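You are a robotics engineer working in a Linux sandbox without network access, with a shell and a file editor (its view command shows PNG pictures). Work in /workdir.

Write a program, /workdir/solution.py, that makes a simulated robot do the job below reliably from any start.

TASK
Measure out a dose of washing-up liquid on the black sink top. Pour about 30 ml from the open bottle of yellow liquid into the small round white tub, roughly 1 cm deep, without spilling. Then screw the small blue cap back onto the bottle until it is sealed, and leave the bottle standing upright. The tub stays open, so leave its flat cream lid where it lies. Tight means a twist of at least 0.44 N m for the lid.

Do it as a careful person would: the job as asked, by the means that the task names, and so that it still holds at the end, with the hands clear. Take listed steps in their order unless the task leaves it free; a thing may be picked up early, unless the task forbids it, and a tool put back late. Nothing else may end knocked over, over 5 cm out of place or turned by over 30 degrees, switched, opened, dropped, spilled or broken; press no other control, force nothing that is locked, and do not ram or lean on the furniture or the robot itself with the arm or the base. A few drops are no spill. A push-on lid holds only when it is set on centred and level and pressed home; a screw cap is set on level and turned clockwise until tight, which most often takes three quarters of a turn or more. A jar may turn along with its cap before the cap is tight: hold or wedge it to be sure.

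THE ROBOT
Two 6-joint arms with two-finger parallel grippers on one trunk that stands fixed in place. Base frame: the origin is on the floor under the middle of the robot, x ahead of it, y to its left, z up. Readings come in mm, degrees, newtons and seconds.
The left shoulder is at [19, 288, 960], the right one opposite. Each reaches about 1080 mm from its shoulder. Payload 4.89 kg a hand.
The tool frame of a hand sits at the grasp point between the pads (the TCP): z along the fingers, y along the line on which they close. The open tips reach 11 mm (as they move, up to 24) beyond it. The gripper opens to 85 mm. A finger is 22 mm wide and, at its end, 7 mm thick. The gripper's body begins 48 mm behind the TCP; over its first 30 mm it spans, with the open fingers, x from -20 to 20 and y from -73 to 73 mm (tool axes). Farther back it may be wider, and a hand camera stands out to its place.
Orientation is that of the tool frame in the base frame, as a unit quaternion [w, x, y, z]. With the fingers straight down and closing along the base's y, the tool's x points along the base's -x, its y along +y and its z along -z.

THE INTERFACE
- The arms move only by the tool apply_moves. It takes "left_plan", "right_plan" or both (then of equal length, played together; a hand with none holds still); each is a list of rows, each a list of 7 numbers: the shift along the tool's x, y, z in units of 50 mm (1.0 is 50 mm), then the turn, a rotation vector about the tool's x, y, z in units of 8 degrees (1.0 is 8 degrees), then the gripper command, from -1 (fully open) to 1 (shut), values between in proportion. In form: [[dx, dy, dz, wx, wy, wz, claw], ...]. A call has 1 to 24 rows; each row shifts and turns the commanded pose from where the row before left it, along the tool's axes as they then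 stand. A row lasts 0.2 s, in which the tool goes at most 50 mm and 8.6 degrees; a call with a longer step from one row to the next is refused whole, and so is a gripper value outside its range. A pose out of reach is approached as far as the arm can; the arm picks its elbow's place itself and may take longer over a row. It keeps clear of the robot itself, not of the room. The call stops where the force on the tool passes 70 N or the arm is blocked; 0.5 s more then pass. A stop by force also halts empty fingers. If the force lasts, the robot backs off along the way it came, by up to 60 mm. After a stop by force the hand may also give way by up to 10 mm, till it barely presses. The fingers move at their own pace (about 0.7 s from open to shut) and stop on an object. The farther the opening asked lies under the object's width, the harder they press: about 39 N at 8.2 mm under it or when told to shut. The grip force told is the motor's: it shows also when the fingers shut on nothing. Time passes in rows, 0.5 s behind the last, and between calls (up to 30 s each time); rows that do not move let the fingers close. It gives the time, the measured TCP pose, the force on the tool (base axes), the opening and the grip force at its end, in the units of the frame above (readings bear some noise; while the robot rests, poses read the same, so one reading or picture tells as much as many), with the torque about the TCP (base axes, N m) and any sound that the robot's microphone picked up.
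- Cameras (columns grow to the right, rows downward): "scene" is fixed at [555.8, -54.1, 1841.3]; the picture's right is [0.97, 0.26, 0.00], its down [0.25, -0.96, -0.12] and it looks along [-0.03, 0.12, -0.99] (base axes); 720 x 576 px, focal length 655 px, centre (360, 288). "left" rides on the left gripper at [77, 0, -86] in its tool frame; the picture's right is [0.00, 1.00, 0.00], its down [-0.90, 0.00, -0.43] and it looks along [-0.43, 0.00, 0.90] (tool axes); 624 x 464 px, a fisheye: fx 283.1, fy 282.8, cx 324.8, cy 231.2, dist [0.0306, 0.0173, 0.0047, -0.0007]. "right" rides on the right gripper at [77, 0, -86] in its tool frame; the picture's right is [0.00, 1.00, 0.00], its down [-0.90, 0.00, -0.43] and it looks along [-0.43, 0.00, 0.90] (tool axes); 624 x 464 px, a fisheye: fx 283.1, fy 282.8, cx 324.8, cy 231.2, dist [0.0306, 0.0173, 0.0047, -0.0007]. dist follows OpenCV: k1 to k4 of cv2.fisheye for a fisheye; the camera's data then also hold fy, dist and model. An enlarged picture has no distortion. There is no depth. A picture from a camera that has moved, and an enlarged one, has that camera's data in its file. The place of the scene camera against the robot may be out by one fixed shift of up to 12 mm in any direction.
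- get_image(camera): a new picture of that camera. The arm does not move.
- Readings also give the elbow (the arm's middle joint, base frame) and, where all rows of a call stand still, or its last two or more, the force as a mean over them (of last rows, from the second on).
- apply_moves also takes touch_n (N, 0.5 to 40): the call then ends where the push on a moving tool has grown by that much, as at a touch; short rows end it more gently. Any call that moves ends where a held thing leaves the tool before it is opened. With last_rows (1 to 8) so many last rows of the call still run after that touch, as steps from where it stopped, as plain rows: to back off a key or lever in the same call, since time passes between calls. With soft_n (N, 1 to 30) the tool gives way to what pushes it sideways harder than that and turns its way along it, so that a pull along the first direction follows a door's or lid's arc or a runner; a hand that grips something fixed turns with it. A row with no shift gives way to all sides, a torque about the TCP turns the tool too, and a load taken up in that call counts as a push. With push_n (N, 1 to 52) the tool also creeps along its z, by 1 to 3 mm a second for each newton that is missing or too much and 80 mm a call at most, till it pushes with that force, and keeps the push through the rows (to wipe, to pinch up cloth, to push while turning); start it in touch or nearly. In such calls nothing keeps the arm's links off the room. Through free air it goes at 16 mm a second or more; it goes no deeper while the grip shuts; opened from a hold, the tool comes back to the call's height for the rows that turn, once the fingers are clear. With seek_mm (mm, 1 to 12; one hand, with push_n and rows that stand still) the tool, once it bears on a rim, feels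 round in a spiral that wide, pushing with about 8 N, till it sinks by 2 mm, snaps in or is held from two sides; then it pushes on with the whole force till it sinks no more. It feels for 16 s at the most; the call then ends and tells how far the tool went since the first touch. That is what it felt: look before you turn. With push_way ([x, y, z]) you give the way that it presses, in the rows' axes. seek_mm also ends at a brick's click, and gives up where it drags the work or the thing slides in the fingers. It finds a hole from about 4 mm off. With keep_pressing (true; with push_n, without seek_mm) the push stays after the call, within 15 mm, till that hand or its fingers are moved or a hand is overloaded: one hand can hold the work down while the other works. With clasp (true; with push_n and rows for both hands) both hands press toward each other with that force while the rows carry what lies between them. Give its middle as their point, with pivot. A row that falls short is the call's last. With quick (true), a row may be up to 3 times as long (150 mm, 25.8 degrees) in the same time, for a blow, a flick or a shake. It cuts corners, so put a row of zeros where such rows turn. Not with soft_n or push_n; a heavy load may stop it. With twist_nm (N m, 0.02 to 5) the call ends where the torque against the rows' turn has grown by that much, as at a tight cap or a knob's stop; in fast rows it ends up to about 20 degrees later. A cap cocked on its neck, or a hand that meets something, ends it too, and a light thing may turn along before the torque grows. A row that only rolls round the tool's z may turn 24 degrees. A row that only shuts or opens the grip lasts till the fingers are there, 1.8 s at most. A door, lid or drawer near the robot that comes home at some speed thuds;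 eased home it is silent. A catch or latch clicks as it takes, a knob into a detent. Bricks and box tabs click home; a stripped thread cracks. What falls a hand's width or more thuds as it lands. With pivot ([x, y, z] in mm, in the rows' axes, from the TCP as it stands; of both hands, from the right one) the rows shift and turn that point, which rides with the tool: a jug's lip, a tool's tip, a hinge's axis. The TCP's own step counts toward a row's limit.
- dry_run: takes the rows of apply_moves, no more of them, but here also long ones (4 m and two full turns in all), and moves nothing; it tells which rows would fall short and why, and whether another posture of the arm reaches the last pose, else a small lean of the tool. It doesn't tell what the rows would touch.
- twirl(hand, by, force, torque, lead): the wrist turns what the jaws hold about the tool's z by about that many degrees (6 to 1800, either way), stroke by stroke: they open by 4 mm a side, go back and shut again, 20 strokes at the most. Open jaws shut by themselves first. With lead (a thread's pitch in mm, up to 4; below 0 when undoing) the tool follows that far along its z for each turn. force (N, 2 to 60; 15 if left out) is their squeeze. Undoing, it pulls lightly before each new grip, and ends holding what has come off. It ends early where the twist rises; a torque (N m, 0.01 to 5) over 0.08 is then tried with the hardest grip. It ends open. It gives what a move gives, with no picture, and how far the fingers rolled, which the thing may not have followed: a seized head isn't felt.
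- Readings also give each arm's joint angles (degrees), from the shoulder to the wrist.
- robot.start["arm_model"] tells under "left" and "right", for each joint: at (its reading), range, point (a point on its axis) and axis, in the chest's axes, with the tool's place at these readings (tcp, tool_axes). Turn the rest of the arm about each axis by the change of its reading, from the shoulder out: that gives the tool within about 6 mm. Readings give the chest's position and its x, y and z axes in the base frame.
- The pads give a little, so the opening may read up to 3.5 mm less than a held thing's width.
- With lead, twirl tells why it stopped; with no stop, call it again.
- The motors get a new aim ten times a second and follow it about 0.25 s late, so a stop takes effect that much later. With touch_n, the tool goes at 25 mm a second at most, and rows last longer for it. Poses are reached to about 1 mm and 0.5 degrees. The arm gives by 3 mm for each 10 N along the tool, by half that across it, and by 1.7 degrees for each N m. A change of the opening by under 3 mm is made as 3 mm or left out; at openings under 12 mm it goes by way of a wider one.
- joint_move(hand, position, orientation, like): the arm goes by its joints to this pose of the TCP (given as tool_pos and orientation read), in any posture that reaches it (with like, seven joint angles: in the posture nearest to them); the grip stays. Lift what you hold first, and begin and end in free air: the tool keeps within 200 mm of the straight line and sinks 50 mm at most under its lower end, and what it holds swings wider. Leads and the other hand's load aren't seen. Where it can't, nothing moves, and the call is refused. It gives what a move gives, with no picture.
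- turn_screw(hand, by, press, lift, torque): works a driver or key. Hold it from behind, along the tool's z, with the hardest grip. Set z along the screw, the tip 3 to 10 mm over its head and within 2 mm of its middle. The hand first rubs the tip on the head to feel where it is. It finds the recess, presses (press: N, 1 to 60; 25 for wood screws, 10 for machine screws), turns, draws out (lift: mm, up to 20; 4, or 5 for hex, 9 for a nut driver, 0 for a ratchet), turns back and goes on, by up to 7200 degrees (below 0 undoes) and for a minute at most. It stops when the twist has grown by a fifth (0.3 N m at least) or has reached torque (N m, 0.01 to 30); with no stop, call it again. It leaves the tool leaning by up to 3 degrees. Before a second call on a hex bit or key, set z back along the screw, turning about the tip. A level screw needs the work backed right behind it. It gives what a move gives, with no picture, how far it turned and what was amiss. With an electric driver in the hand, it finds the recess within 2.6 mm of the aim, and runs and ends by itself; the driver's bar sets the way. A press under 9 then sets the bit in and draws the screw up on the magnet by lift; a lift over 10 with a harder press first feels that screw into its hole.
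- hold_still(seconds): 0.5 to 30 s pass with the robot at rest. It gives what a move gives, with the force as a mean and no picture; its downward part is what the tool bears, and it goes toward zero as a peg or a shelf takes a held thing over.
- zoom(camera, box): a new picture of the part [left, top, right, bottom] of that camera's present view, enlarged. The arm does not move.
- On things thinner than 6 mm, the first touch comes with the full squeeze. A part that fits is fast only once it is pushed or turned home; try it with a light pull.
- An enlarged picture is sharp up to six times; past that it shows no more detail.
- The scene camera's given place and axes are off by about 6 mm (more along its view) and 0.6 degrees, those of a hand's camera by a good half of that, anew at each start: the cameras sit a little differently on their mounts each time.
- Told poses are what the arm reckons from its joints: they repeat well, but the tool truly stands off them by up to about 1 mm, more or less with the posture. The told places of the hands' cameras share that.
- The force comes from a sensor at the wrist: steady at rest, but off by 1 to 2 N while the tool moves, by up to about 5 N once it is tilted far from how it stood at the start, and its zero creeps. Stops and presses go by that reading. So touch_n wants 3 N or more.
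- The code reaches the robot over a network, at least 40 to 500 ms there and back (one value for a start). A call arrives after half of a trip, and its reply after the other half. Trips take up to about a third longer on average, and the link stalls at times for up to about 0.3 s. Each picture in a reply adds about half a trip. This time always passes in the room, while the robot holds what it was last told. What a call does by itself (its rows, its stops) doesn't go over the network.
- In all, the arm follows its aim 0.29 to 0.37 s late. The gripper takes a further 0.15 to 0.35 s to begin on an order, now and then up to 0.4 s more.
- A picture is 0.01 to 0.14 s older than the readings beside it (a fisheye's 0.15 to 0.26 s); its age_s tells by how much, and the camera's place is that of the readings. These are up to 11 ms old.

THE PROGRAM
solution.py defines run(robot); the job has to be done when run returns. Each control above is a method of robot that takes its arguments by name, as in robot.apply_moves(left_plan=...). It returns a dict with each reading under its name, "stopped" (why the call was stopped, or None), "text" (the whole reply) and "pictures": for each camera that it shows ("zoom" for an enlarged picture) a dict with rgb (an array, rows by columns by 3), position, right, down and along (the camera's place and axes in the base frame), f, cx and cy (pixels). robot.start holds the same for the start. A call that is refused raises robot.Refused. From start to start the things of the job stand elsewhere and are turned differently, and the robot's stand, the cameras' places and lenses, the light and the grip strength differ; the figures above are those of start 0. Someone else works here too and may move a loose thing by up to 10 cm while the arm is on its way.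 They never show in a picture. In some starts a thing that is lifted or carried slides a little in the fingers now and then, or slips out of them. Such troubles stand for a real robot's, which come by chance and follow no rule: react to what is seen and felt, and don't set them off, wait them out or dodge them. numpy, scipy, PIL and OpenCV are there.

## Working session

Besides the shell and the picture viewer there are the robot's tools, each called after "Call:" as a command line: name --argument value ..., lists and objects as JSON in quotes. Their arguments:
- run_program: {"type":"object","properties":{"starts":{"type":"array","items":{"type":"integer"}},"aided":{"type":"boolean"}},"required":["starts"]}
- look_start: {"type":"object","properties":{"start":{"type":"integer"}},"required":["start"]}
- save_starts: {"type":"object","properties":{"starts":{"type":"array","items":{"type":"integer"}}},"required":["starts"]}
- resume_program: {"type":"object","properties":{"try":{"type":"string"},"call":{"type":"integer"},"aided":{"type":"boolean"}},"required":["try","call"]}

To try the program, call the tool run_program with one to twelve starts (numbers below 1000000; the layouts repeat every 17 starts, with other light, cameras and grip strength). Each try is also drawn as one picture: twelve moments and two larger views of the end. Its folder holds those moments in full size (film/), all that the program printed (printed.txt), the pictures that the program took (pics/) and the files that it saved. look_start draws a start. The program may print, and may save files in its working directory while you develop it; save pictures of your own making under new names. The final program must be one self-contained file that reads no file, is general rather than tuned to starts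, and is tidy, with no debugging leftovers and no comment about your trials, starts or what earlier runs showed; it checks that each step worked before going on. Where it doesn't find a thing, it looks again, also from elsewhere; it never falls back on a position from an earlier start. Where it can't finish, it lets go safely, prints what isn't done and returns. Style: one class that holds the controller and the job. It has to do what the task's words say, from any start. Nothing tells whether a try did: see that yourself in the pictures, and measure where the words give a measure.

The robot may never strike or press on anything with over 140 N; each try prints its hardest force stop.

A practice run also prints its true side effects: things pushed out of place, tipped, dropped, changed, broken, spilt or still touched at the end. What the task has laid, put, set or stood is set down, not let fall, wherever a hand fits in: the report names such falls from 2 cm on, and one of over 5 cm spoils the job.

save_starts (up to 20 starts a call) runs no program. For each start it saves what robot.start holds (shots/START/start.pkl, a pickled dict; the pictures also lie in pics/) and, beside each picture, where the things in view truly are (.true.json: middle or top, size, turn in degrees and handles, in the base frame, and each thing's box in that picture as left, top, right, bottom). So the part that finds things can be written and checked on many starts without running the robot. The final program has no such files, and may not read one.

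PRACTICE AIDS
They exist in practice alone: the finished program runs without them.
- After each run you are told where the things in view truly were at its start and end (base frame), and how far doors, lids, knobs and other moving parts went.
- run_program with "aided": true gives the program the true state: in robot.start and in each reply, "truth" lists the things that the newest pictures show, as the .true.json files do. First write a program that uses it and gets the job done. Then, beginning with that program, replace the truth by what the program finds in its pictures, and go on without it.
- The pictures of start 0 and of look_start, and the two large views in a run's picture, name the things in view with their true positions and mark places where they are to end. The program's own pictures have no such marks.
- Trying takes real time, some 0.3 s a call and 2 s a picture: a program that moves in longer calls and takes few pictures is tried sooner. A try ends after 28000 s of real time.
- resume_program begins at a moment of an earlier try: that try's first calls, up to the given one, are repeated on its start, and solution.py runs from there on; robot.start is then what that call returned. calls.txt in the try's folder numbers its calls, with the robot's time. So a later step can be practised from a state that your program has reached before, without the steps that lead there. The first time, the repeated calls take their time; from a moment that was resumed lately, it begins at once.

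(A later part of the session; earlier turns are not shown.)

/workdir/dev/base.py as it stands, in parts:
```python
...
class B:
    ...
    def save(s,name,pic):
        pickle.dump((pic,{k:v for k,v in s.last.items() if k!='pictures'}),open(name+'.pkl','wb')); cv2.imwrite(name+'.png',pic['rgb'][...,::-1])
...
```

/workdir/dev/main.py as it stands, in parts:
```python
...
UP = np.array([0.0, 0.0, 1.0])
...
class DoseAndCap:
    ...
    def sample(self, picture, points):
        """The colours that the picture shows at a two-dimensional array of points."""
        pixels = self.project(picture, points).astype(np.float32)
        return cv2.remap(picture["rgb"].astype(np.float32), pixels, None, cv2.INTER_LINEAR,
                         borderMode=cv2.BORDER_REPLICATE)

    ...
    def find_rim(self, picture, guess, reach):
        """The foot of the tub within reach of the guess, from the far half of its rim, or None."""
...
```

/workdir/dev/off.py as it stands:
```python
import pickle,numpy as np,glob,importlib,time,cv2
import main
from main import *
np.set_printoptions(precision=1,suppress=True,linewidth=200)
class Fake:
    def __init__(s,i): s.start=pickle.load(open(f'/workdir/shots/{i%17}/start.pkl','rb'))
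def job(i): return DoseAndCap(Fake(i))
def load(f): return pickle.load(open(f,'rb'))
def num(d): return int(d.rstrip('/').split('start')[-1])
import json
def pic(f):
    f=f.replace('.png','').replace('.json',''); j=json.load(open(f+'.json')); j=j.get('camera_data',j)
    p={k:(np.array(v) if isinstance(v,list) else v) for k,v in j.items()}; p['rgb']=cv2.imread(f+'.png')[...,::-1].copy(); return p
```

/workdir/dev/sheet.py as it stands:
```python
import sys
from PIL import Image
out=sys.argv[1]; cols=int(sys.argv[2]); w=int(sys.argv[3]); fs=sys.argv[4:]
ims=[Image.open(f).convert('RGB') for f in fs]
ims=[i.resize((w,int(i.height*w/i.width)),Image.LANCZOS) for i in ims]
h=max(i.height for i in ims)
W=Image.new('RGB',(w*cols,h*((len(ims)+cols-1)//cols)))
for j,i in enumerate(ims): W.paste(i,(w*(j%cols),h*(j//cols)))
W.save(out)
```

Call:
run_program --starts '[2,4,5,10,11,14]' --aided true

```text
start 2: the program crashed; ended at 266 s after 165 calls; force stops 0; side effects: detergent is still touched; picture: runs/016_start2/film.png
truly, at the start (base frame, mm): detergent bottle middle [511.0, 34.0, 934.0], turned -145.0 degrees; food tub middle [517.0, -193.0, 844.0], turned -28.0 degrees; silicone spoon middle [550.0, 398.0, 965.0], turned -90.0 degrees; silicone spoon middle [503.0, 445.0, 966.0], turned 180.0 degrees; air fryer timer dial middle [748.0, 297.0, 1066.0], turned to 0.0 degrees (shut 0.0, open 270.0); silicone spoon middle [597.0, 445.0, 965.0], turned 0.0 degrees; air fryer temperature dial middle [748.0, 387.0, 1066.0], turned to 0.0 degrees (shut 0.0, open 270.0); white cloth middle [545.0, 599.0, 1264.0], its own corners [[448.0, 604.0, 955.0], [642.0, 595.0, 947.0], [653.0, 615.0, 1160.0], [446.0, 605.0, 1156.0]], 3% lying open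; silicone spoon middle [550.0, 490.0, 961.0], turned 89.0 degrees; lid middle [570.0, 170.0, 838.0], turned -90.0 degrees; squashed roll of baking paper middle [830.0, 390.0, 1176.0], turned -90.0 degrees
truly, at the end (base frame, mm): detergent bottle middle [545.0, -44.0, 955.0], turned -175.0 degrees; food tub middle [517.0, -193.0, 844.0], turned -28.0 degrees; lid middle [770.0, -50.0, 835.0], turned -90.0 degrees; lid middle [570.0, 170.0, 838.0], turned -90.0 degrees; silicone spoon middle [503.0, 445.0, 966.0], turned 180.0 degrees; silicone spoon middle [550.0, 398.0, 965.0], turned -90.0 degrees; white cloth middle [545.0, 599.0, 1264.0], its own corners [[448.0, 604.0, 955.0], [642.0, 595.0, 947.0], [653.0, 615.0, 1160.0], [446.0, 605.0, 1156.0]], 3% lying open; silicone spoon middle [597.0, 445.0, 965.0], turned 0.0 degrees; silicone spoon middle [550.0, 490.0, 961.0], turned 89.0 degrees; soap dispenser pump middle [920.0, -22.0, 988.0], slid to -0.0 (shut 0.0, open 13.0); soap dispenser middle [920.0, -32.0, 898.0], turned -90.0 degrees; air fryer timer dial middle [748.0, 297.0, 1066.0], turned to 0.0 degrees (shut 0.0, open 270.0); air fryer temperature dial middle [748.0, 387.0, 1066.0], turned to 0.0 degrees (shut 0.0, open 270.0); utensil pot middle [550.0, 445.0, 898.0], turned -90.0 degrees; kitchen tap lever middle [900.0, -269.0, 1029.0], turned to 0.0 degrees (shut 0.0, open 90.0); sponge middle [928.0, -182.0, 850.0]
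truly, parts that move: air fryer timer dial turns from 0 (shut) to 270 (open) degrees: 0 at the start, 0 to 0 on the way, 0 at the end; air fryer temperature dial turns from 0 (shut) to 270 (open) degrees: 0 at the start, 0 to 0 on the way, 0 at the end; kitchen tap lever turns from 0 (shut) to 90 (open) degrees: 0 at the start, 0 to 0 on the way, 0 at the end; soap dispenser pump slides from 0 (shut) to 13 (open) mm: -0 at the start, -0 to -0 on the way, -0 at the end; air fryer basket slides from 0 (shut) to 145 (open) mm: 0 at the start, 0 to 0 on the way, 0 at the end
survey err [-2.2 -2.6] [-3. -6.]
V 396.4 cam [0.2 2.6 0. ] rest [ 0.   0.2 -6.2] [75.7  0.  -7.1]
P V 396.4 tilt 70.16 sec 4 H0 6.00 H1 3.81 out 7.0 relerr [0.5 0.1] held [75.1 -0.4 -7.2] hd -9
P V 389.3 tilt 74.21 sec 4 H0 8.00 H1 3.73 out 18.2 relerr [ 1.8 -0.4] held [ 69.7  -0.1 -11.1] hd 1
P V 371.2 tilt 79.04 sec 2 H0 10.00 H1 6.87 out 19.0 relerr [0.3 1.8] held [67.4  1.  -9.2] hd 50
Traceback (most recent call last):
  File "solution.py", line 801, in run
    W=s.pour(V,tilt,sec)
  File "solution.py", line 762, in pour
    return self.measure_volume()
           ~~~~~~~~~~~~~~~~~~~^^
  File "solution.py", line 716, in measure_volume
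    raise RuntimeError("the liquid in the bottle is not seen")
RuntimeError: the liquid in the bottle is not seen

start 4: the program ran to its end; ended at 195 s after 114 calls; force stops 0; side effects: detergent is still touched; picture: runs/016_start4/film.png
truly, at the start (base frame, mm): detergent bottle middle [696.0, 108.0, 934.0], turned -120.0 degrees; food tub middle [561.0, -165.0, 844.0], turned 164.0 degrees; silicone spoon middle [550.0, 398.0, 965.0], turned -90.0 degrees; air fryer timer dial middle [748.0, 297.0, 1066.0], turned to 0.0 degrees (shut 0.0, open 270.0); silicone spoon middle [503.0, 445.0, 966.0], turned 180.0 degrees; silicone spoon middle [597.0, 445.0, 965.0], turned 0.0 degrees; air fryer temperature dial middle [748.0, 387.0, 1066.0], turned to 0.0 degrees (shut 0.0, open 270.0); white cloth middle [545.0, 599.0, 1264.0], its own corners [[448.0, 604.0, 955.0], [642.0, 595.0, 947.0], [653.0, 616.0, 1160.0], [446.0, 606.0, 1156.0]], 3% lying open; silicone spoon middle [550.0, 491.0, 961.0], turned 89.0 degrees; lid middle [570.0, 170.0, 838.0], turned -90.0 degrees
truly, at the end (base frame, mm): detergent bottle middle [534.0, -15.0, 952.0], turned -155.0 degrees; food tub middle [561.0, -165.0, 844.0], turned 165.0 degrees; lid middle [570.0, 170.0, 838.0], turned -90.0 degrees; lid middle [770.0, -50.0, 835.0], turned -90.0 degrees; silicone spoon middle [503.0, 445.0, 966.0], turned 180.0 degrees; silicone spoon middle [550.0, 398.0, 965.0], turned -90.0 degrees; white cloth middle [545.0, 599.0, 1264.0], its own corners [[448.0, 604.0, 955.0], [642.0, 595.0, 947.0], [653.0, 616.0, 1160.0], [446.0, 606.0, 1156.0]], 3% lying open; silicone spoon middle [597.0, 445.0, 965.0], turned 0.0 degrees; silicone spoon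 middle [550.0, 491.0, 961.0], turned 89.0 degrees; air fryer timer dial middle [748.0, 297.0, 1066.0], turned to 0.0 degrees (shut 0.0, open 270.0); air fryer temperature dial middle [748.0, 387.0, 1066.0], turned to 0.0 degrees (shut 0.0, open 270.0); soap dispenser pump middle [920.0, -131.0, 988.0], slid to -0.0 (shut 0.0, open 13.0); utensil pot middle [550.0, 445.0, 898.0], turned -90.0 degrees; soap dispenser middle [920.0, -141.0, 898.0], turned -90.0 degrees; squashed roll of baking paper middle [830.0, 390.0, 1176.0], turned -90.0 degrees; air fryer basket middle [804.0, 342.0, 922.0], slid to 0.0 (shut 0.0, open 145.0)
truly, parts that move: air fryer timer dial turns from 0 (shut) to 270 (open) degrees: 0 at the start, 0 to 0 on the way, 0 at the end; air fryer temperature dial turns from 0 (shut) to 270 (open) degrees: 0 at the start, 0 to 0 on the way, 0 at the end; kitchen tap lever turns from 0 (shut) to 90 (open) degrees: 0 at the start, 0 to 0 on the way, 0 at the end; air fryer basket slides from 0 (shut) to 145 (open) mm: 0 at the start, 0 to 0 on the way, 0 at the end; soap dispenser pump slides from 0 (shut) to 13 (open) mm: -0 at the start, -0 to -0 on the way, -0 at the end
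survey err [-4.2 -1.1] [ 1. -1.]
V 327.5 cam [-3.7 -3.7  0. ] rest [ 0.  -0.7  0.3] [75.5  0.  -7.9]
P V 327.5 tilt 80.55 sec 4 H0 6.00 H1 4.83 out 9.7 relerr [-1.4  0.2] held [76.9 -0.  -7. ] hd 10
P V 317.7 tilt 82.25 sec 4 H0 8.00 H1 7.11 out 8.0 relerr [-0.3  1. ] held [72.9  0.4 -9. ] hd 10
P V 309.7 tilt 83.75 sec 2 H0 10.00 H1 8.16 out 17.2 relerr [3.3 1.8] held [ 64.7   0.4 -14. ] hd 10
P V 292.5 tilt 83.15 sec 8 H0 7.00 H1 5.77 out 11.7 relerr [0.4 0.1] held [73.3  0.2 -7.6] hd 10
calls 114 real 652

start 5: the program crashed; ended at 77 s after 46 calls; force stops 0; side effects: detergent is still touched; picture: runs/016_start5/film.png
truly, at the start (base frame, mm): detergent bottle middle [632.0, 22.0, 934.0], turned 130.0 degrees; food tub middle [570.0, -122.0, 844.0], turned 93.0 degrees; air fryer timer dial middle [748.0, 347.0, 1066.0], turned to 0.0 degrees (shut 0.0, open 270.0); silicone spoon middle [550.0, 448.0, 965.0], turned -90.0 degrees; silicone spoon middle [503.0, 495.0, 966.0], turned 180.0 degrees; air fryer temperature dial middle [748.0, 437.0, 1066.0], turned to 0.0 degrees (shut 0.0, open 270.0); silicone spoon middle [597.0, 495.0, 965.0], turned 0.0 degrees; silicone spoon middle [550.0, 541.0, 961.0], turned 89.0 degrees; squashed roll of baking paper middle [830.0, 440.0, 1176.0], turned -90.0 degrees; lid middle [570.0, 220.0, 838.0], turned -90.0 degrees; white cloth middle [545.0, 649.0, 1264.0], its own corners [[448.0, 654.0, 955.0], [642.0, 645.0, 947.0], [653.0, 666.0, 1160.0], [446.0, 656.0, 1156.0]], 3% lying open; utensil pot middle [550.0, 495.0, 898.0], turned -90.0 degrees; air fryer basket middle [804.0, 392.0, 922.0], slid to 0.0 (shut 0.0, open 145.0)
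truly, at the end (base frame, mm): detergent bottle middle [542.0, 27.0, 949.0], turned 115.0 degrees; food tub middle [570.0, -122.0, 844.0], turned 93.0 degrees; lid middle [570.0, 220.0, 838.0], turned -90.0 degrees; lid middle [770.0, 0.0, 835.0], turned -90.0 degrees; silicone spoon middle [550.0, 448.0, 965.0], turned -90.0 degrees; silicone spoon middle [503.0, 495.0, 966.0], turned 180.0 degrees; soap dispenser pump middle [920.0, 0.0, 988.0], slid to -0.0 (shut 0.0, open 13.0); silicone spoon middle [597.0, 495.0, 965.0], turned 0.0 degrees; white cloth middle [545.0, 649.0, 1264.0], its own corners [[448.0, 654.0, 955.0], [642.0, 645.0, 947.0], [653.0, 666.0, 1160.0], [446.0, 656.0, 1156.0]], 3% lying open; soap dispenser middle [920.0, -10.0, 898.0], turned -90.0 degrees; air fryer timer dial middle [748.0, 347.0, 1066.0], turned to 0.0 degrees (shut 0.0, open 270.0); silicone spoon middle [550.0, 541.0, 961.0], turned 89.0 degrees; air fryer temperature dial middle [748.0, 437.0, 1066.0], turned to 0.0 degrees (shut 0.0, open 270.0); utensil pot middle [550.0, 495.0, 898.0], turned -90.0 degrees; kitchen tap lever middle [900.0, -219.0, 1029.0], turned to 0.0 degrees (shut 0.0, open 90.0); sponge middle [928.0, -160.0, 850.0]
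truly, parts that move: air fryer timer dial turns from 0 (shut) to 270 (open) degrees: 0 at the start, 0 to 0 on the way, 0 at the end; air fryer temperature dial turns from 0 (shut) to 270 (open) degrees: 0 at the start, 0 to 0 on the way, 0 at the end; air fryer basket slides from 0 (shut) to 145 (open) mm: 0 at the start, 0 to 0 on the way, 0 at the end; kitchen tap lever turns from 0 (shut) to 90 (open) degrees: 0 at the start, 0 to 0 on the way, 0 at the end; soap dispenser pump slides from 0 (shut) to 13 (open) mm: -0 at the start, -0 to -0 on the way, -0 at the end
survey err [17.   6.6] [-4. -1.]
V 396.4 cam [-4.4  1.3  0. ] rest [ 0.  -0.6  1.6] [75.9  0.  -8.3]
Traceback (most recent call last):
  File "solution.py", line 801, in run
    W=s.pour(V,tilt,sec)
  File "solution.py", line 762, in pour
    return self.measure_volume()
           ~~~~~~~~~~~~~~~~~~~^^
  File "solution.py", line 716, in measure_volume
    raise RuntimeError("the liquid in the bottle is not seen")
RuntimeError: the liquid in the bottle is not seen

start 10: the program crashed; ended at 146 s after 103 calls; force stops 0; side effects: none; picture: runs/016_start10/film.png
truly, at the start (base frame, mm): detergent bottle middle [674.0, 32.0, 934.0], turned 73.0 degrees; food tub middle [575.0, -173.0, 844.0], turned 50.0 degrees; silicone spoon middle [550.0, 398.0, 965.0], turned -90.0 degrees; air fryer timer dial middle [748.0, 297.0, 1066.0], turned to 0.0 degrees (shut 0.0, open 270.0); silicone spoon middle [503.0, 445.0, 966.0], turned 180.0 degrees; air fryer temperature dial middle [748.0, 387.0, 1066.0], turned to 0.0 degrees (shut 0.0, open 270.0); silicone spoon middle [597.0, 445.0, 965.0], turned 0.0 degrees; silicone spoon middle [550.0, 490.0, 961.0], turned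 89.0 degrees; white cloth middle [545.0, 599.0, 1264.0], its own corners [[448.0, 604.0, 955.0], [642.0, 595.0, 947.0], [653.0, 615.0, 1160.0], [446.0, 605.0, 1156.0]], 3% lying open; utensil pot middle [550.0, 445.0, 898.0], turned -90.0 degrees; kitchen tap lever middle [900.0, -269.0, 1029.0], turned to 0.0 degrees (shut 0.0, open 90.0); lid middle [570.0, 170.0, 838.0], turned -90.0 degrees; air fryer basket middle [804.0, 342.0, 922.0], slid to 0.0 (shut 0.0, open 145.0); lid middle [770.0, -50.0, 835.0], turned -90.0 degrees
truly, at the end (base frame, mm): detergent bottle middle [563.0, -9.0, 934.0], turned 55.0 degrees; food tub middle [575.0, -173.0, 844.0], turned 50.0 degrees; silicone spoon middle [503.0, 445.0, 966.0], turned 180.0 degrees; silicone spoon middle [550.0, 398.0, 965.0], turned -90.0 degrees; white cloth middle [545.0, 599.0, 1264.0], its own corners [[448.0, 604.0, 955.0], [642.0, 595.0, 947.0], [653.0, 615.0, 1160.0], [446.0, 605.0, 1156.0]], 3% lying open; lid middle [570.0, 170.0, 838.0], turned -90.0 degrees; silicone spoon middle [597.0, 445.0, 965.0], turned 0.0 degrees; silicone spoon middle [550.0, 490.0, 961.0], turned 89.0 degrees; air fryer timer dial middle [748.0, 297.0, 1066.0], turned to 0.0 degrees (shut 0.0, open 270.0); air fryer temperature dial middle [748.0, 387.0, 1066.0], turned to 0.0 degrees (shut 0.0, open 270.0); utensil pot middle [550.0, 445.0, 898.0], turned -90.0 degrees; lid middle [770.0, -50.0, 835.0], turned -90.0 degrees; squashed roll of baking paper middle [830.0, 390.0, 1176.0], turned -90.0 degrees
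truly, parts that move: air fryer timer dial turns from 0 (shut) to 270 (open) degrees: 0 at the start, 0 to 0 on the way, 0 at the end; air fryer temperature dial turns from 0 (shut) to 270 (open) degrees: 0 at the start, 0 to 0 on the way, 0 at the end; kitchen tap lever turns from 0 (shut) to 90 (open) degrees: 0 at the start, 0 to 0 on the way, 0 at the end; air fryer basket slides from 0 (shut) to 145 (open) mm: 0 at the start, 0 to 0 on the way, 0 at the end; soap dispenser pump slides from 0 (shut) to 13 (open) mm: -0 at the start, -0 to -0 on the way, -0 at the end
survey err [  9.9 -18. ] [ 1. -9.]
V 392.4 cam [-1.   0.6  0. ] rest [-0.  -0.8 -0.7] [76.5  0.  -9.1]
P V 392.4 tilt 71.45 sec 4 H0 6.00 H1 4.27 out 6.1 relerr [2.3 1.6] held [ 70.4   0.5 -12.2] hd 10
P V 386.3 tilt 74.91 sec 4 H0 8.00 H1 4.50 out 15.6 relerr [1.3 0.5] held [ 68.6  -0.3 -11.1] hd 10
P V 370.7 tilt 79.09 sec 2 H0 10.00 H1 6.64 out 20.7 relerr [1.8 2. ] held [ 65.7  -0.5 -12.5] hd 10
Traceback (most recent call last):
  File "solution.py", line 801, in run
    W=s.pour(V,tilt,sec)
  File "solution.py", line 754, in pour
    heading = self.aim(dry)
  File "solution.py", line 738, in aim
    self.carry(self.pour_spot(heading), heading)
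    ~~~~~~~~~~^^^^^^^^^^^^^^^^^^^^^^^^^^^^^^^^^^
  File "solution.py", line 642, in carry
    self.regrip()
    ~~~~~~~~~~~^^
  File "solution.py", line 610, in regrip
    self.back_off()
    ~~~~~~~~~~~~~^^
  File "solution.py", line 567, in back_off
    self.move("right", [back, (np.r_[back[0][:2], TRANSIT], back[1])], step=20.0)
    ~~~~~~~~~^^^^^^^^^^^^^^^^^^^^^^^^^^^^^^^^^^^^^^^^^^^^^^^^^^^^^^^^^^^^^^^^^^^^
  File "solution.py", line 152, in move
    raise RuntimeError(f"the {hand} hand did not reach its place")
RuntimeError: the right hand did not reach its place

start 11: the program crashed; ended at 50 s after 34 calls; force stops 0; side effects: detergent tipped; detergent is still touched; picture: runs/016_start11/film.png
truly, at the start (base frame, mm): detergent bottle middle [659.0, 57.0, 934.0], turned -169.0 degrees; food tub middle [573.0, -57.0, 844.0], turned 35.0 degrees; silicone spoon middle [600.0, 398.0, 965.0], turned -90.0 degrees; silicone spoon middle [553.0, 445.0, 966.0], turned 180.0 degrees; white cloth middle [595.0, 599.0, 1264.0], its own corners [[498.0, 604.0, 955.0], [692.0, 595.0, 947.0], [703.0, 615.0, 1160.0], [496.0, 605.0, 1156.0]], 3% lying open; silicone spoon middle [647.0, 445.0, 965.0], turned 0.0 degrees; air fryer timer dial middle [798.0, 297.0, 1066.0], turned to 0.0 degrees (shut 0.0, open 270.0); silicone spoon middle [600.0, 490.0, 961.0], turned 89.0 degrees; air fryer temperature dial middle [798.0, 387.0, 1066.0], turned to 0.0 degrees (shut 0.0, open 270.0); squashed roll of baking paper middle [880.0, 390.0, 1176.0], turned -90.0 degrees; utensil pot middle [600.0, 445.0, 898.0], turned -90.0 degrees; lid middle [620.0, 170.0, 838.0], turned -90.0 degrees
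truly, at the end (base frame, mm): detergent bottle middle [622.0, 33.0, 925.0], turned 141.0 degrees; food tub middle [573.0, -57.0, 844.0], turned 35.0 degrees; lid middle [620.0, 170.0, 838.0], turned -90.0 degrees; lid middle [820.0, -50.0, 835.0], turned -90.0 degrees; silicone spoon middle [553.0, 445.0, 966.0], turned 180.0 degrees; silicone spoon middle [600.0, 398.0, 965.0], turned -90.0 degrees; air fryer timer dial middle [798.0, 297.0, 1066.0], turned to 0.0 degrees (shut 0.0, open 270.0); soap dispenser pump middle [970.0, -50.0, 988.0], slid to -0.0 (shut 0.0, open 13.0); soap dispenser middle [970.0, -60.0, 898.0], turned -90.0 degrees; white cloth middle [595.0, 599.0, 1264.0], its own corners [[498.0, 604.0, 955.0], [692.0, 595.0, 947.0], [703.0, 615.0, 1160.0], [496.0, 605.0, 1156.0]], 3% lying open; silicone spoon middle [600.0, 490.0, 961.0], turned 89.0 degrees; silicone spoon middle [647.0, 445.0, 965.0], turned 0.0 degrees; air fryer basket middle [854.0, 342.0, 922.0], slid to 0.0 (shut 0.0, open 145.0); utensil pot middle [600.0, 445.0, 898.0], turned -90.0 degrees; air fryer temperature dial middle [798.0, 387.0, 1066.0], turned to 0.0 degrees (shut 0.0, open 270.0); sponge middle [978.0, -210.0, 850.0]
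truly, parts that move: air fryer timer dial turns from 0 (shut) to 270 (open) degrees: 0 at the start, 0 to 0 on the way, 0 at the end; air fryer temperature dial turns from 0 (shut) to 270 (open) degrees: 0 at the start, 0 to 0 on the way, 0 at the end; soap dispenser pump slides from 0 (shut) to 13 (open) mm: -0 at the start, -0 to -0 on the way, -0 at the end; air fryer basket slides from 0 (shut) to 145 (open) mm: 0 at the start, 0 to 0 on the way, 0 at the end
survey err [-0.1 -0.7] [4. 0.]
V 353.7 cam [-1.2  3.1  0. ] rest [-0.   0.8 -0.5] [75.2  0.  -8.2]
P V 353.7 tilt 78.30 sec 4 H0 6.00 H1 5.67 out 2.1 relerr [-1.1 -1.1] held [75.4 -0.3 -6.7] hd -29
Traceback (most recent call last):
  File "solution.py", line 801, in run
    W=s.pour(V,tilt,sec)
  File "solution.py", line 754, in pour
    heading = self.aim(dry)
  File "solution.py", line 739, in aim
    self.tilt_to(heading, (0.0, 20.0, 40.0, tilt))
    ~~~~~~~~~~~~^^^^^^^^^^^^^^^^^^^^^^^^^^^^^^^^^^
  File "solution.py", line 697, in tilt_to
    self.move("right", [self.pour_pose(heading, tilt) for tilt in tilts], step=20.0, turn=turn)
    ~~~~~~~~~^^^^^^^^^^^^^^^^^^^^^^^^^^^^^^^^^^^^^^^^^^^^^^^^^^^^^^^^^^^^^^^^^^^^^^^^^^^^^^^^^^
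  File "solution.py", line 152, in move
    raise RuntimeError(f"the {hand} hand did not reach its place")
RuntimeError: the right hand did not reach its place

start 14: the program crashed; ended at 59 s after 44 calls; force stops 0; side effects: detergent is still touched; picture: runs/016_start14/film.png
truly, at the start (base frame, mm): detergent bottle middle [583.0, 44.0, 934.0], turned -155.0 degrees; food tub middle [531.0, -127.0, 844.0], turned 83.0 degrees; silicone spoon middle [550.0, 398.0, 965.0], turned -90.0 degrees; air fryer timer dial middle [748.0, 297.0, 1066.0], turned to 0.0 degrees (shut 0.0, open 270.0); silicone spoon middle [503.0, 445.0, 966.0], turned 180.0 degrees; air fryer temperature dial middle [748.0, 387.0, 1066.0], turned to 0.0 degrees (shut 0.0, open 270.0); silicone spoon middle [597.0, 445.0, 965.0], turned 0.0 degrees; silicone spoon middle [550.0, 490.0, 961.0], turned 89.0 degrees; squashed roll of baking paper middle [830.0, 390.0, 1176.0], turned -90.0 degrees; lid middle [570.0, 170.0, 838.0], turned -90.0 degrees; utensil pot middle [550.0, 445.0, 898.0], turned -90.0 degrees; white cloth middle [545.0, 599.0, 1264.0], its own corners [[448.0, 604.0, 955.0], [642.0, 595.0, 947.0], [653.0, 615.0, 1160.0], [446.0, 605.0, 1156.0]], 3% lying open; air fryer basket middle [804.0, 342.0, 922.0], slid to 0.0 (shut 0.0, open 145.0)
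truly, at the end (base frame, mm): detergent bottle middle [530.0, 26.0, 954.0], turned 173.0 degrees; food tub middle [531.0, -127.0, 844.0], turned 83.0 degrees; lid middle [570.0, 170.0, 838.0], turned -90.0 degrees; lid middle [770.0, -50.0, 835.0], turned -90.0 degrees; silicone spoon middle [503.0, 445.0, 966.0], turned 180.0 degrees; silicone spoon middle [550.0, 398.0, 965.0], turned -90.0 degrees; white cloth middle [545.0, 599.0, 1264.0], its own corners [[448.0, 604.0, 955.0], [642.0, 595.0, 947.0], [653.0, 615.0, 1160.0], [446.0, 605.0, 1156.0]], 3% lying open; silicone spoon middle [597.0, 445.0, 965.0], turned 0.0 degrees; air fryer timer dial middle [748.0, 297.0, 1066.0], turned to 0.0 degrees (shut 0.0, open 270.0); silicone spoon middle [550.0, 490.0, 961.0], turned 89.0 degrees; soap dispenser pump middle [920.0, 100.0, 988.0], slid to -0.0 (shut 0.0, open 13.0); air fryer temperature dial middle [748.0, 387.0, 1066.0], turned to 0.0 degrees (shut 0.0, open 270.0); soap dispenser middle [920.0, 90.0, 898.0], turned -90.0 degrees; utensil pot middle [550.0, 445.0, 898.0], turned -90.0 degrees; sponge middle [928.0, -60.0, 850.0]; air fryer basket middle [804.0, 342.0, 922.0], slid to 0.0 (shut 0.0, open 145.0)
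truly, parts that move: air fryer timer dial turns from 0 (shut) to 270 (open) degrees: 0 at the start, 0 to 0 on the way, 0 at the end; air fryer temperature dial turns from 0 (shut) to 270 (open) degrees: 0 at the start, 0 to 0 on the way, 0 at the end; air fryer basket slides from 0 (shut) to 145 (open) mm: 0 at the start, 0 to 0 on the way, 0 at the end; kitchen tap lever turns from 0 (shut) to 90 (open) degrees: 0 at the start, 0 to 0 on the way, 0 at the end; soap dispenser pump slides from 0 (shut) to 13 (open) mm: -0 at the start, -0 to -0 on the way, -0 at the end
survey err [ 2.1 -3.1] [ 3. -4.]
V 303.6 cam [-1.  -0.9  0. ] rest [-0.   0.4 -3.1] [75.6  0.  -8.5]
Traceback (most recent call last):
  File "solution.py", line 801, in run
    W=s.pour(V,tilt,sec)
  File "solution.py", line 762, in pour
    return self.measure_volume()
           ~~~~~~~~~~~~~~~~~~~^^
  File "solution.py", line 716, in measure_volume
    raise RuntimeError("the liquid in the bottle is not seen")
RuntimeError: the liquid in the bottle is not seen
```

```bash
cd /workdir/runs; python /workdir/dev/sheet.py /workdir/pics/a.png 5 320 $(for s in 2 5 14; do ls 016_start$s/pics/*zoom.png | tail -9 | sed -n '1p;2p;4p;6p;9p'; done) $(ls 016_start10/pics/*zoom.png | tail -5); tail -12 016_start10/calls.txt; grep -c hold 016_start*/calls.txt; grep -B2 -A12 hold 016_start4/calls.txt | grep -E "hold" | tr '\n' ';'
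```

```text
92 126.7 s apply_moves
93 126.8 s zoom
94 130.8 s apply_moves
95 133.7 s apply_moves
96 133.8 s get_image
97 136.8 s apply_moves
98 138.0 s apply_moves
99 138.1 s zoom
100 140.5 s apply_moves
101 140.6 s zoom
102 142.0 s apply_moves
103 145.7 s apply_moves
016_start10/calls.txt:3
016_start11/calls.txt:1
016_start14/calls.txt:9
016_start2/calls.txt:12
016_start4/calls.txt:4
016_start5/calls.txt:9
36 61.0 s hold_still;50 85.3 s hold_still;64 108.0 s hold_still;110 187.5 s hold_still;
```

View /workdir/pics/a.png

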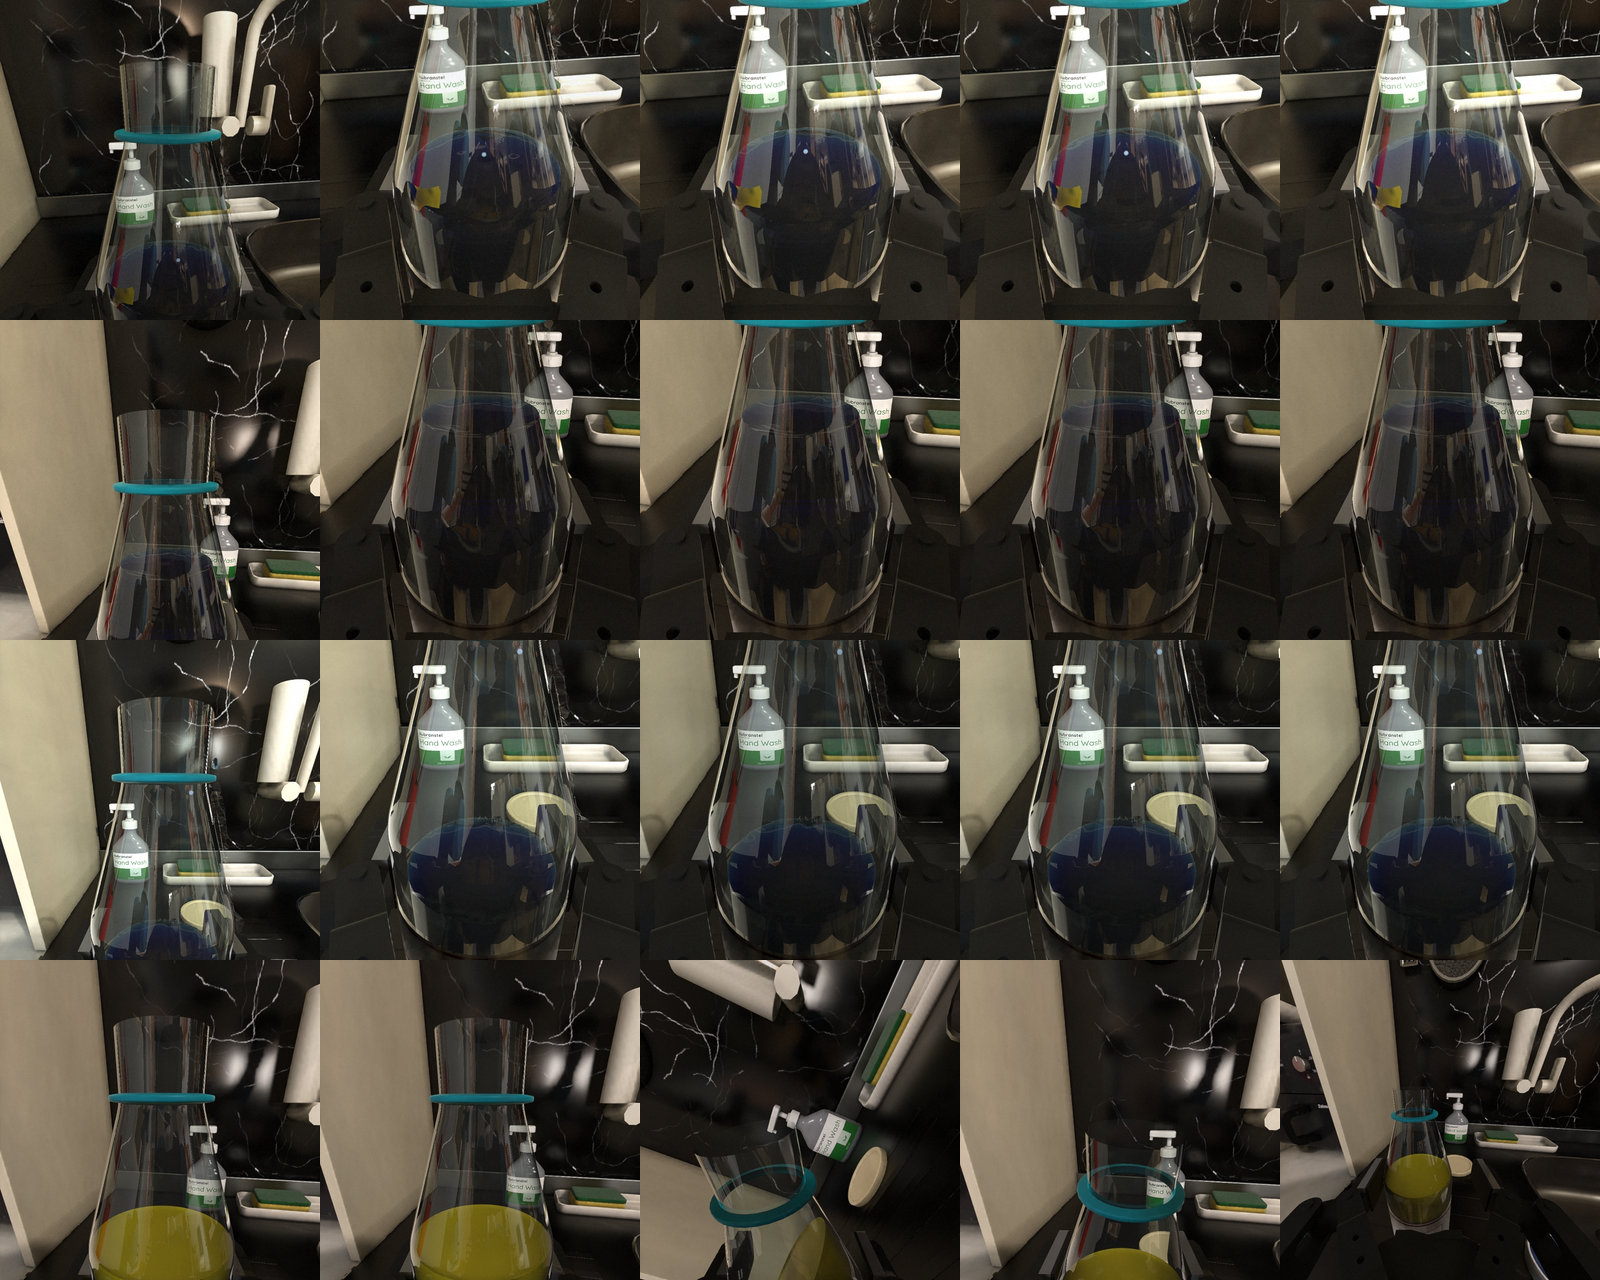

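```bash
cd /workdir/runs; for d in 014_start3 015_start33 016_start2 016_start4 016_start10 016_start11; do ls $d/pics/*right.png | tail -n +2; done | tr '\n' ' '; python - <<'E'
import glob
from PIL import Image
fs=[f for d in ('015_start33','016_start2','016_start4','016_start10') for f in sorted(glob.glob(d+'/pics/*right.png'))[2:]]
W=Image.new('RGB',(400*5,520*3))
for j,f in enumerate(fs[:15]): W.paste(Image.open(f).crop((424,0,624,260)).resize((400,520),Image.LANCZOS),(400*(j%5),520*(j//5)))
W.resize((1600,1248)).save('/workdir/pics/a.png'); print(fs)
E
```

```text
014_start3/pics/061_right.png 014_start3/pics/091_right.png 015_start33/pics/028_right.png 015_start33/pics/046_right.png 015_start33/pics/063_right.png 015_start33/pics/080_right.png 015_start33/pics/097_right.png 016_start2/pics/035_right.png 016_start2/pics/053_right.png 016_start2/pics/141_right.png 016_start2/pics/171_right.png 016_start4/pics/041_right.png 016_start4/pics/058_right.png 016_start4/pics/075_right.png 016_start4/pics/130_right.png 016_start10/pics/029_right.png 016_start10/pics/068_right.png 016_start10/pics/085_right.png 016_start11/pics/026_right.png ['015_start33/pics/046_right.png', '015_start33/pics/063_right.png', '015_start33/pics/080_right.png', '015_start33/pics/097_right.png', '016_start2/pics/053_right.png', '016_start2/pics/141_right.png', '016_start2/pics/171_right.png', '016_start4/pics/058_right.png', '016_start4/pics/075_right.png', '016_start4/pics/130_right.png', '016_start10/pics/068_right.png', '016_start10/pics/085_right.png']
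```

View /workdir/pics/a.png

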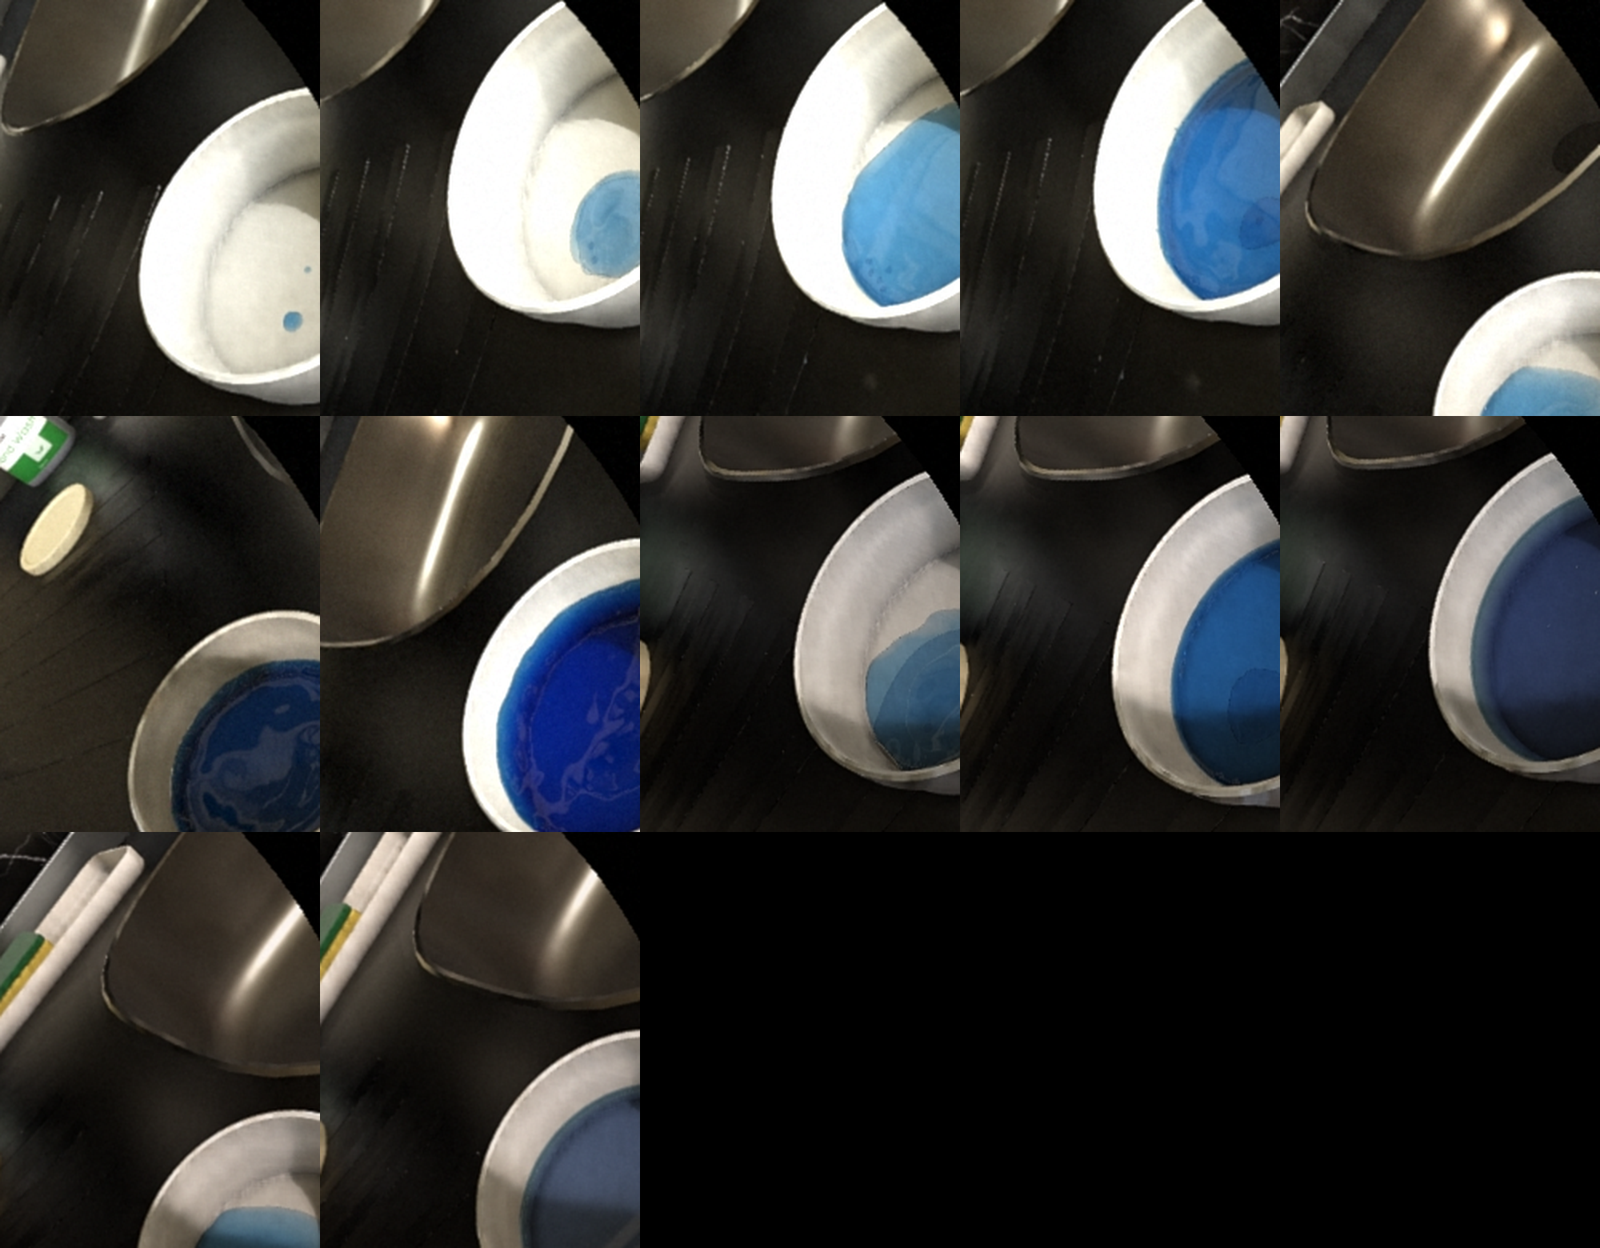

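```bash
cd /workdir/dev; cat > t9.py <<'E'
from off import *
from PIL import Image
D={'014_start3':((569,-87),{91:19.4}),'015_start33':((449,-66),{46:.6,63:7.2,80:13.6,97:22.5}),'016_start2':((517,-193),{53:7,141:25.2,171:44.2}),
'016_start4':((561,-165),{58:9.7,75:17.7,130:34.9}),'016_start10':((575,-173),{68:6.1,85:21.7})}
s=job(3); ims=[]
for d,(tub,ps) in D.items():
  for n,v in ps.items():
    p=pic(f'../runs/{d}/pics/{n:03d}_right')
    if '33' in d: p['position']=p['position']+[0,-6,-9]
    foot=s.find_rim(p,np.r_[tub,830.],32)
    rim=foot+27*UP; away=rim-p['position']; H=-away[2]; away[2]=0; dist=np.linalg.norm(away); away/=dist
    al=np.arange(-20,50,.2); ac=np.arange(-30,30,.2)
    pts=rim+al[:,None,None]*away+ac[None,:,None]*np.cross(away,UP)
    c=s.sample(p,pts); ims.append(c[::-1].astype(np.uint8))
    c=c[:,abs(ac)<4].mean(axis=1); l=np.log(c[:,0]+10)
    dl=l[4:]-l[:-4]; a=al[2:-2]
    r=a[np.argmin(np.where(a>30,dl,0))]
    b=(c[:,2]-c[:,0])/(c[:,2]+c[:,0]+10)
    w=np.median(b[(al>r-8)&(al<r-3)])
    wet=al[(b>w+.1)&(al<r-3)]
    q=wet.max() if len(wet) else -20
    dd=(r-q-2)/((dist+q)/H+.148)
    print(d,n,'V',v,'foot',foot[:2]-tub,'rim %.1f liq %.1f H %.0f dist %.0f z %.1f'%(r,q,H,dist,27-dd))
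W=Image.new('RGB',(300*5,350*3))
for j,i in enumerate(ims): W.paste(Image.fromarray(i),(300*(j%5),350*(j//5)))
W.save('../pics/a.png')
E
python t9.py
```

```text
014_start3 91 V 19.4 foot [ 1. -1.] rim 39.6 liq -3.0 H 87 dist 85 z -10.3
015_start33 46 V 0.6 foot [ -3. -13.] rim 39.4 liq -20.0 H 87 dist 86 z -36.0
015_start33 63 V 7.2 foot [ -6. -13.] rim 39.0 liq -19.4 H 74 dist 84 z -28.1
015_start33 80 V 13.6 foot [ -6. -13.] rim 39.2 liq -1.4 H 76 dist 82 z -4.8
015_start33 97 V 22.5 foot [ -6. -13.] rim 39.6 liq 9.8 H 75 dist 81 z 6.6
016_start2 53 V 7 foot [6. 1.] rim 38.8 liq 6.0 H 122 dist 85 z -7.3
016_start2 141 V 25.2 foot [4. 6.] rim 38.6 liq 15.2 H 107 dist 95 z 8.9
016_start2 171 V 44.2 foot [ 6. -1.] rim 39.4 liq 21.8 H 94 dist 83 z 14.7
016_start4 58 V 9.7 foot [-2. -4.] rim 39.4 liq -6.4 H 88 dist 84 z -15.2
016_start4 75 V 17.7 foot [-2. -4.] rim 39.0 liq 12.0 H 87 dist 80 z 6.4
016_start4 130 V 34.9 foot [-2. -4.] rim 39.2 liq 18.8 H 85 dist 82 z 13.3
016_start10 68 V 6.1 foot [2. 0.] rim 38.6 liq 9.4 H 118 dist 81 z -2.6
016_start10 85 V 21.7 foot [2. 0.] rim 38.4 liq 16.6 H 106 dist 79 z 8.2
```

View /workdir/pics/a.png

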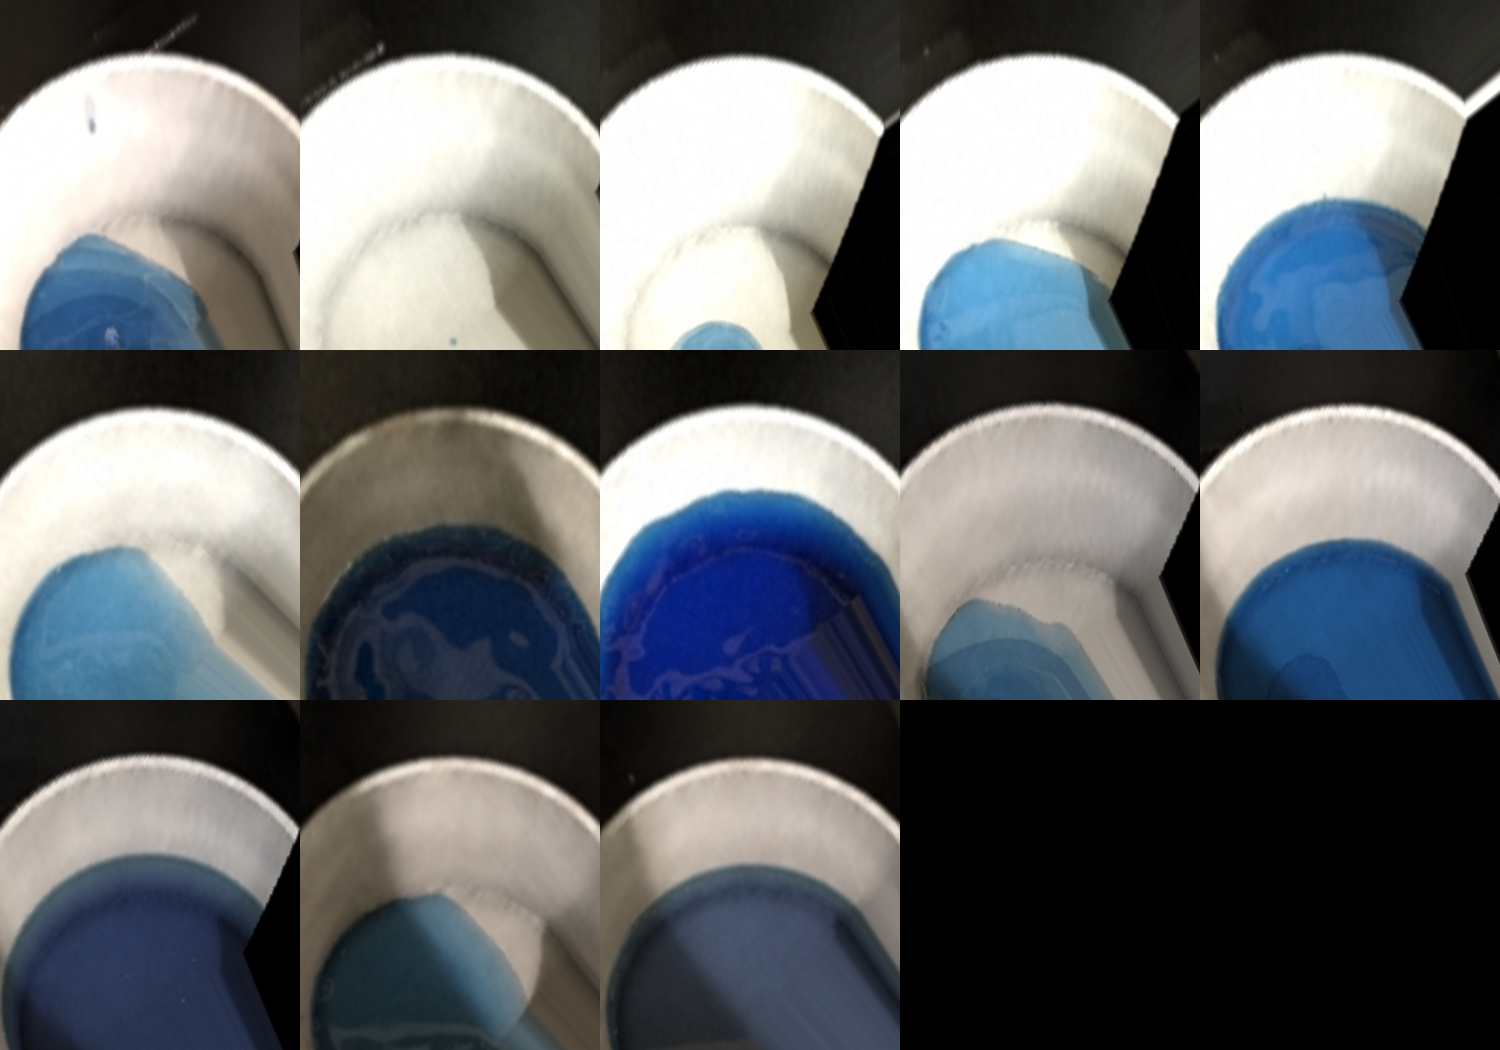

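```bash
cd /workdir
cat > solution.py <<'E'
def run(robot):
    print(robot.start['text'][:1500])
E
tail -4 runs/016_start11/calls.txt
```

```text
31 45.1 s zoom
32 46.2 s apply_moves
33 46.3 s zoom
34 50.1 s apply_moves
```

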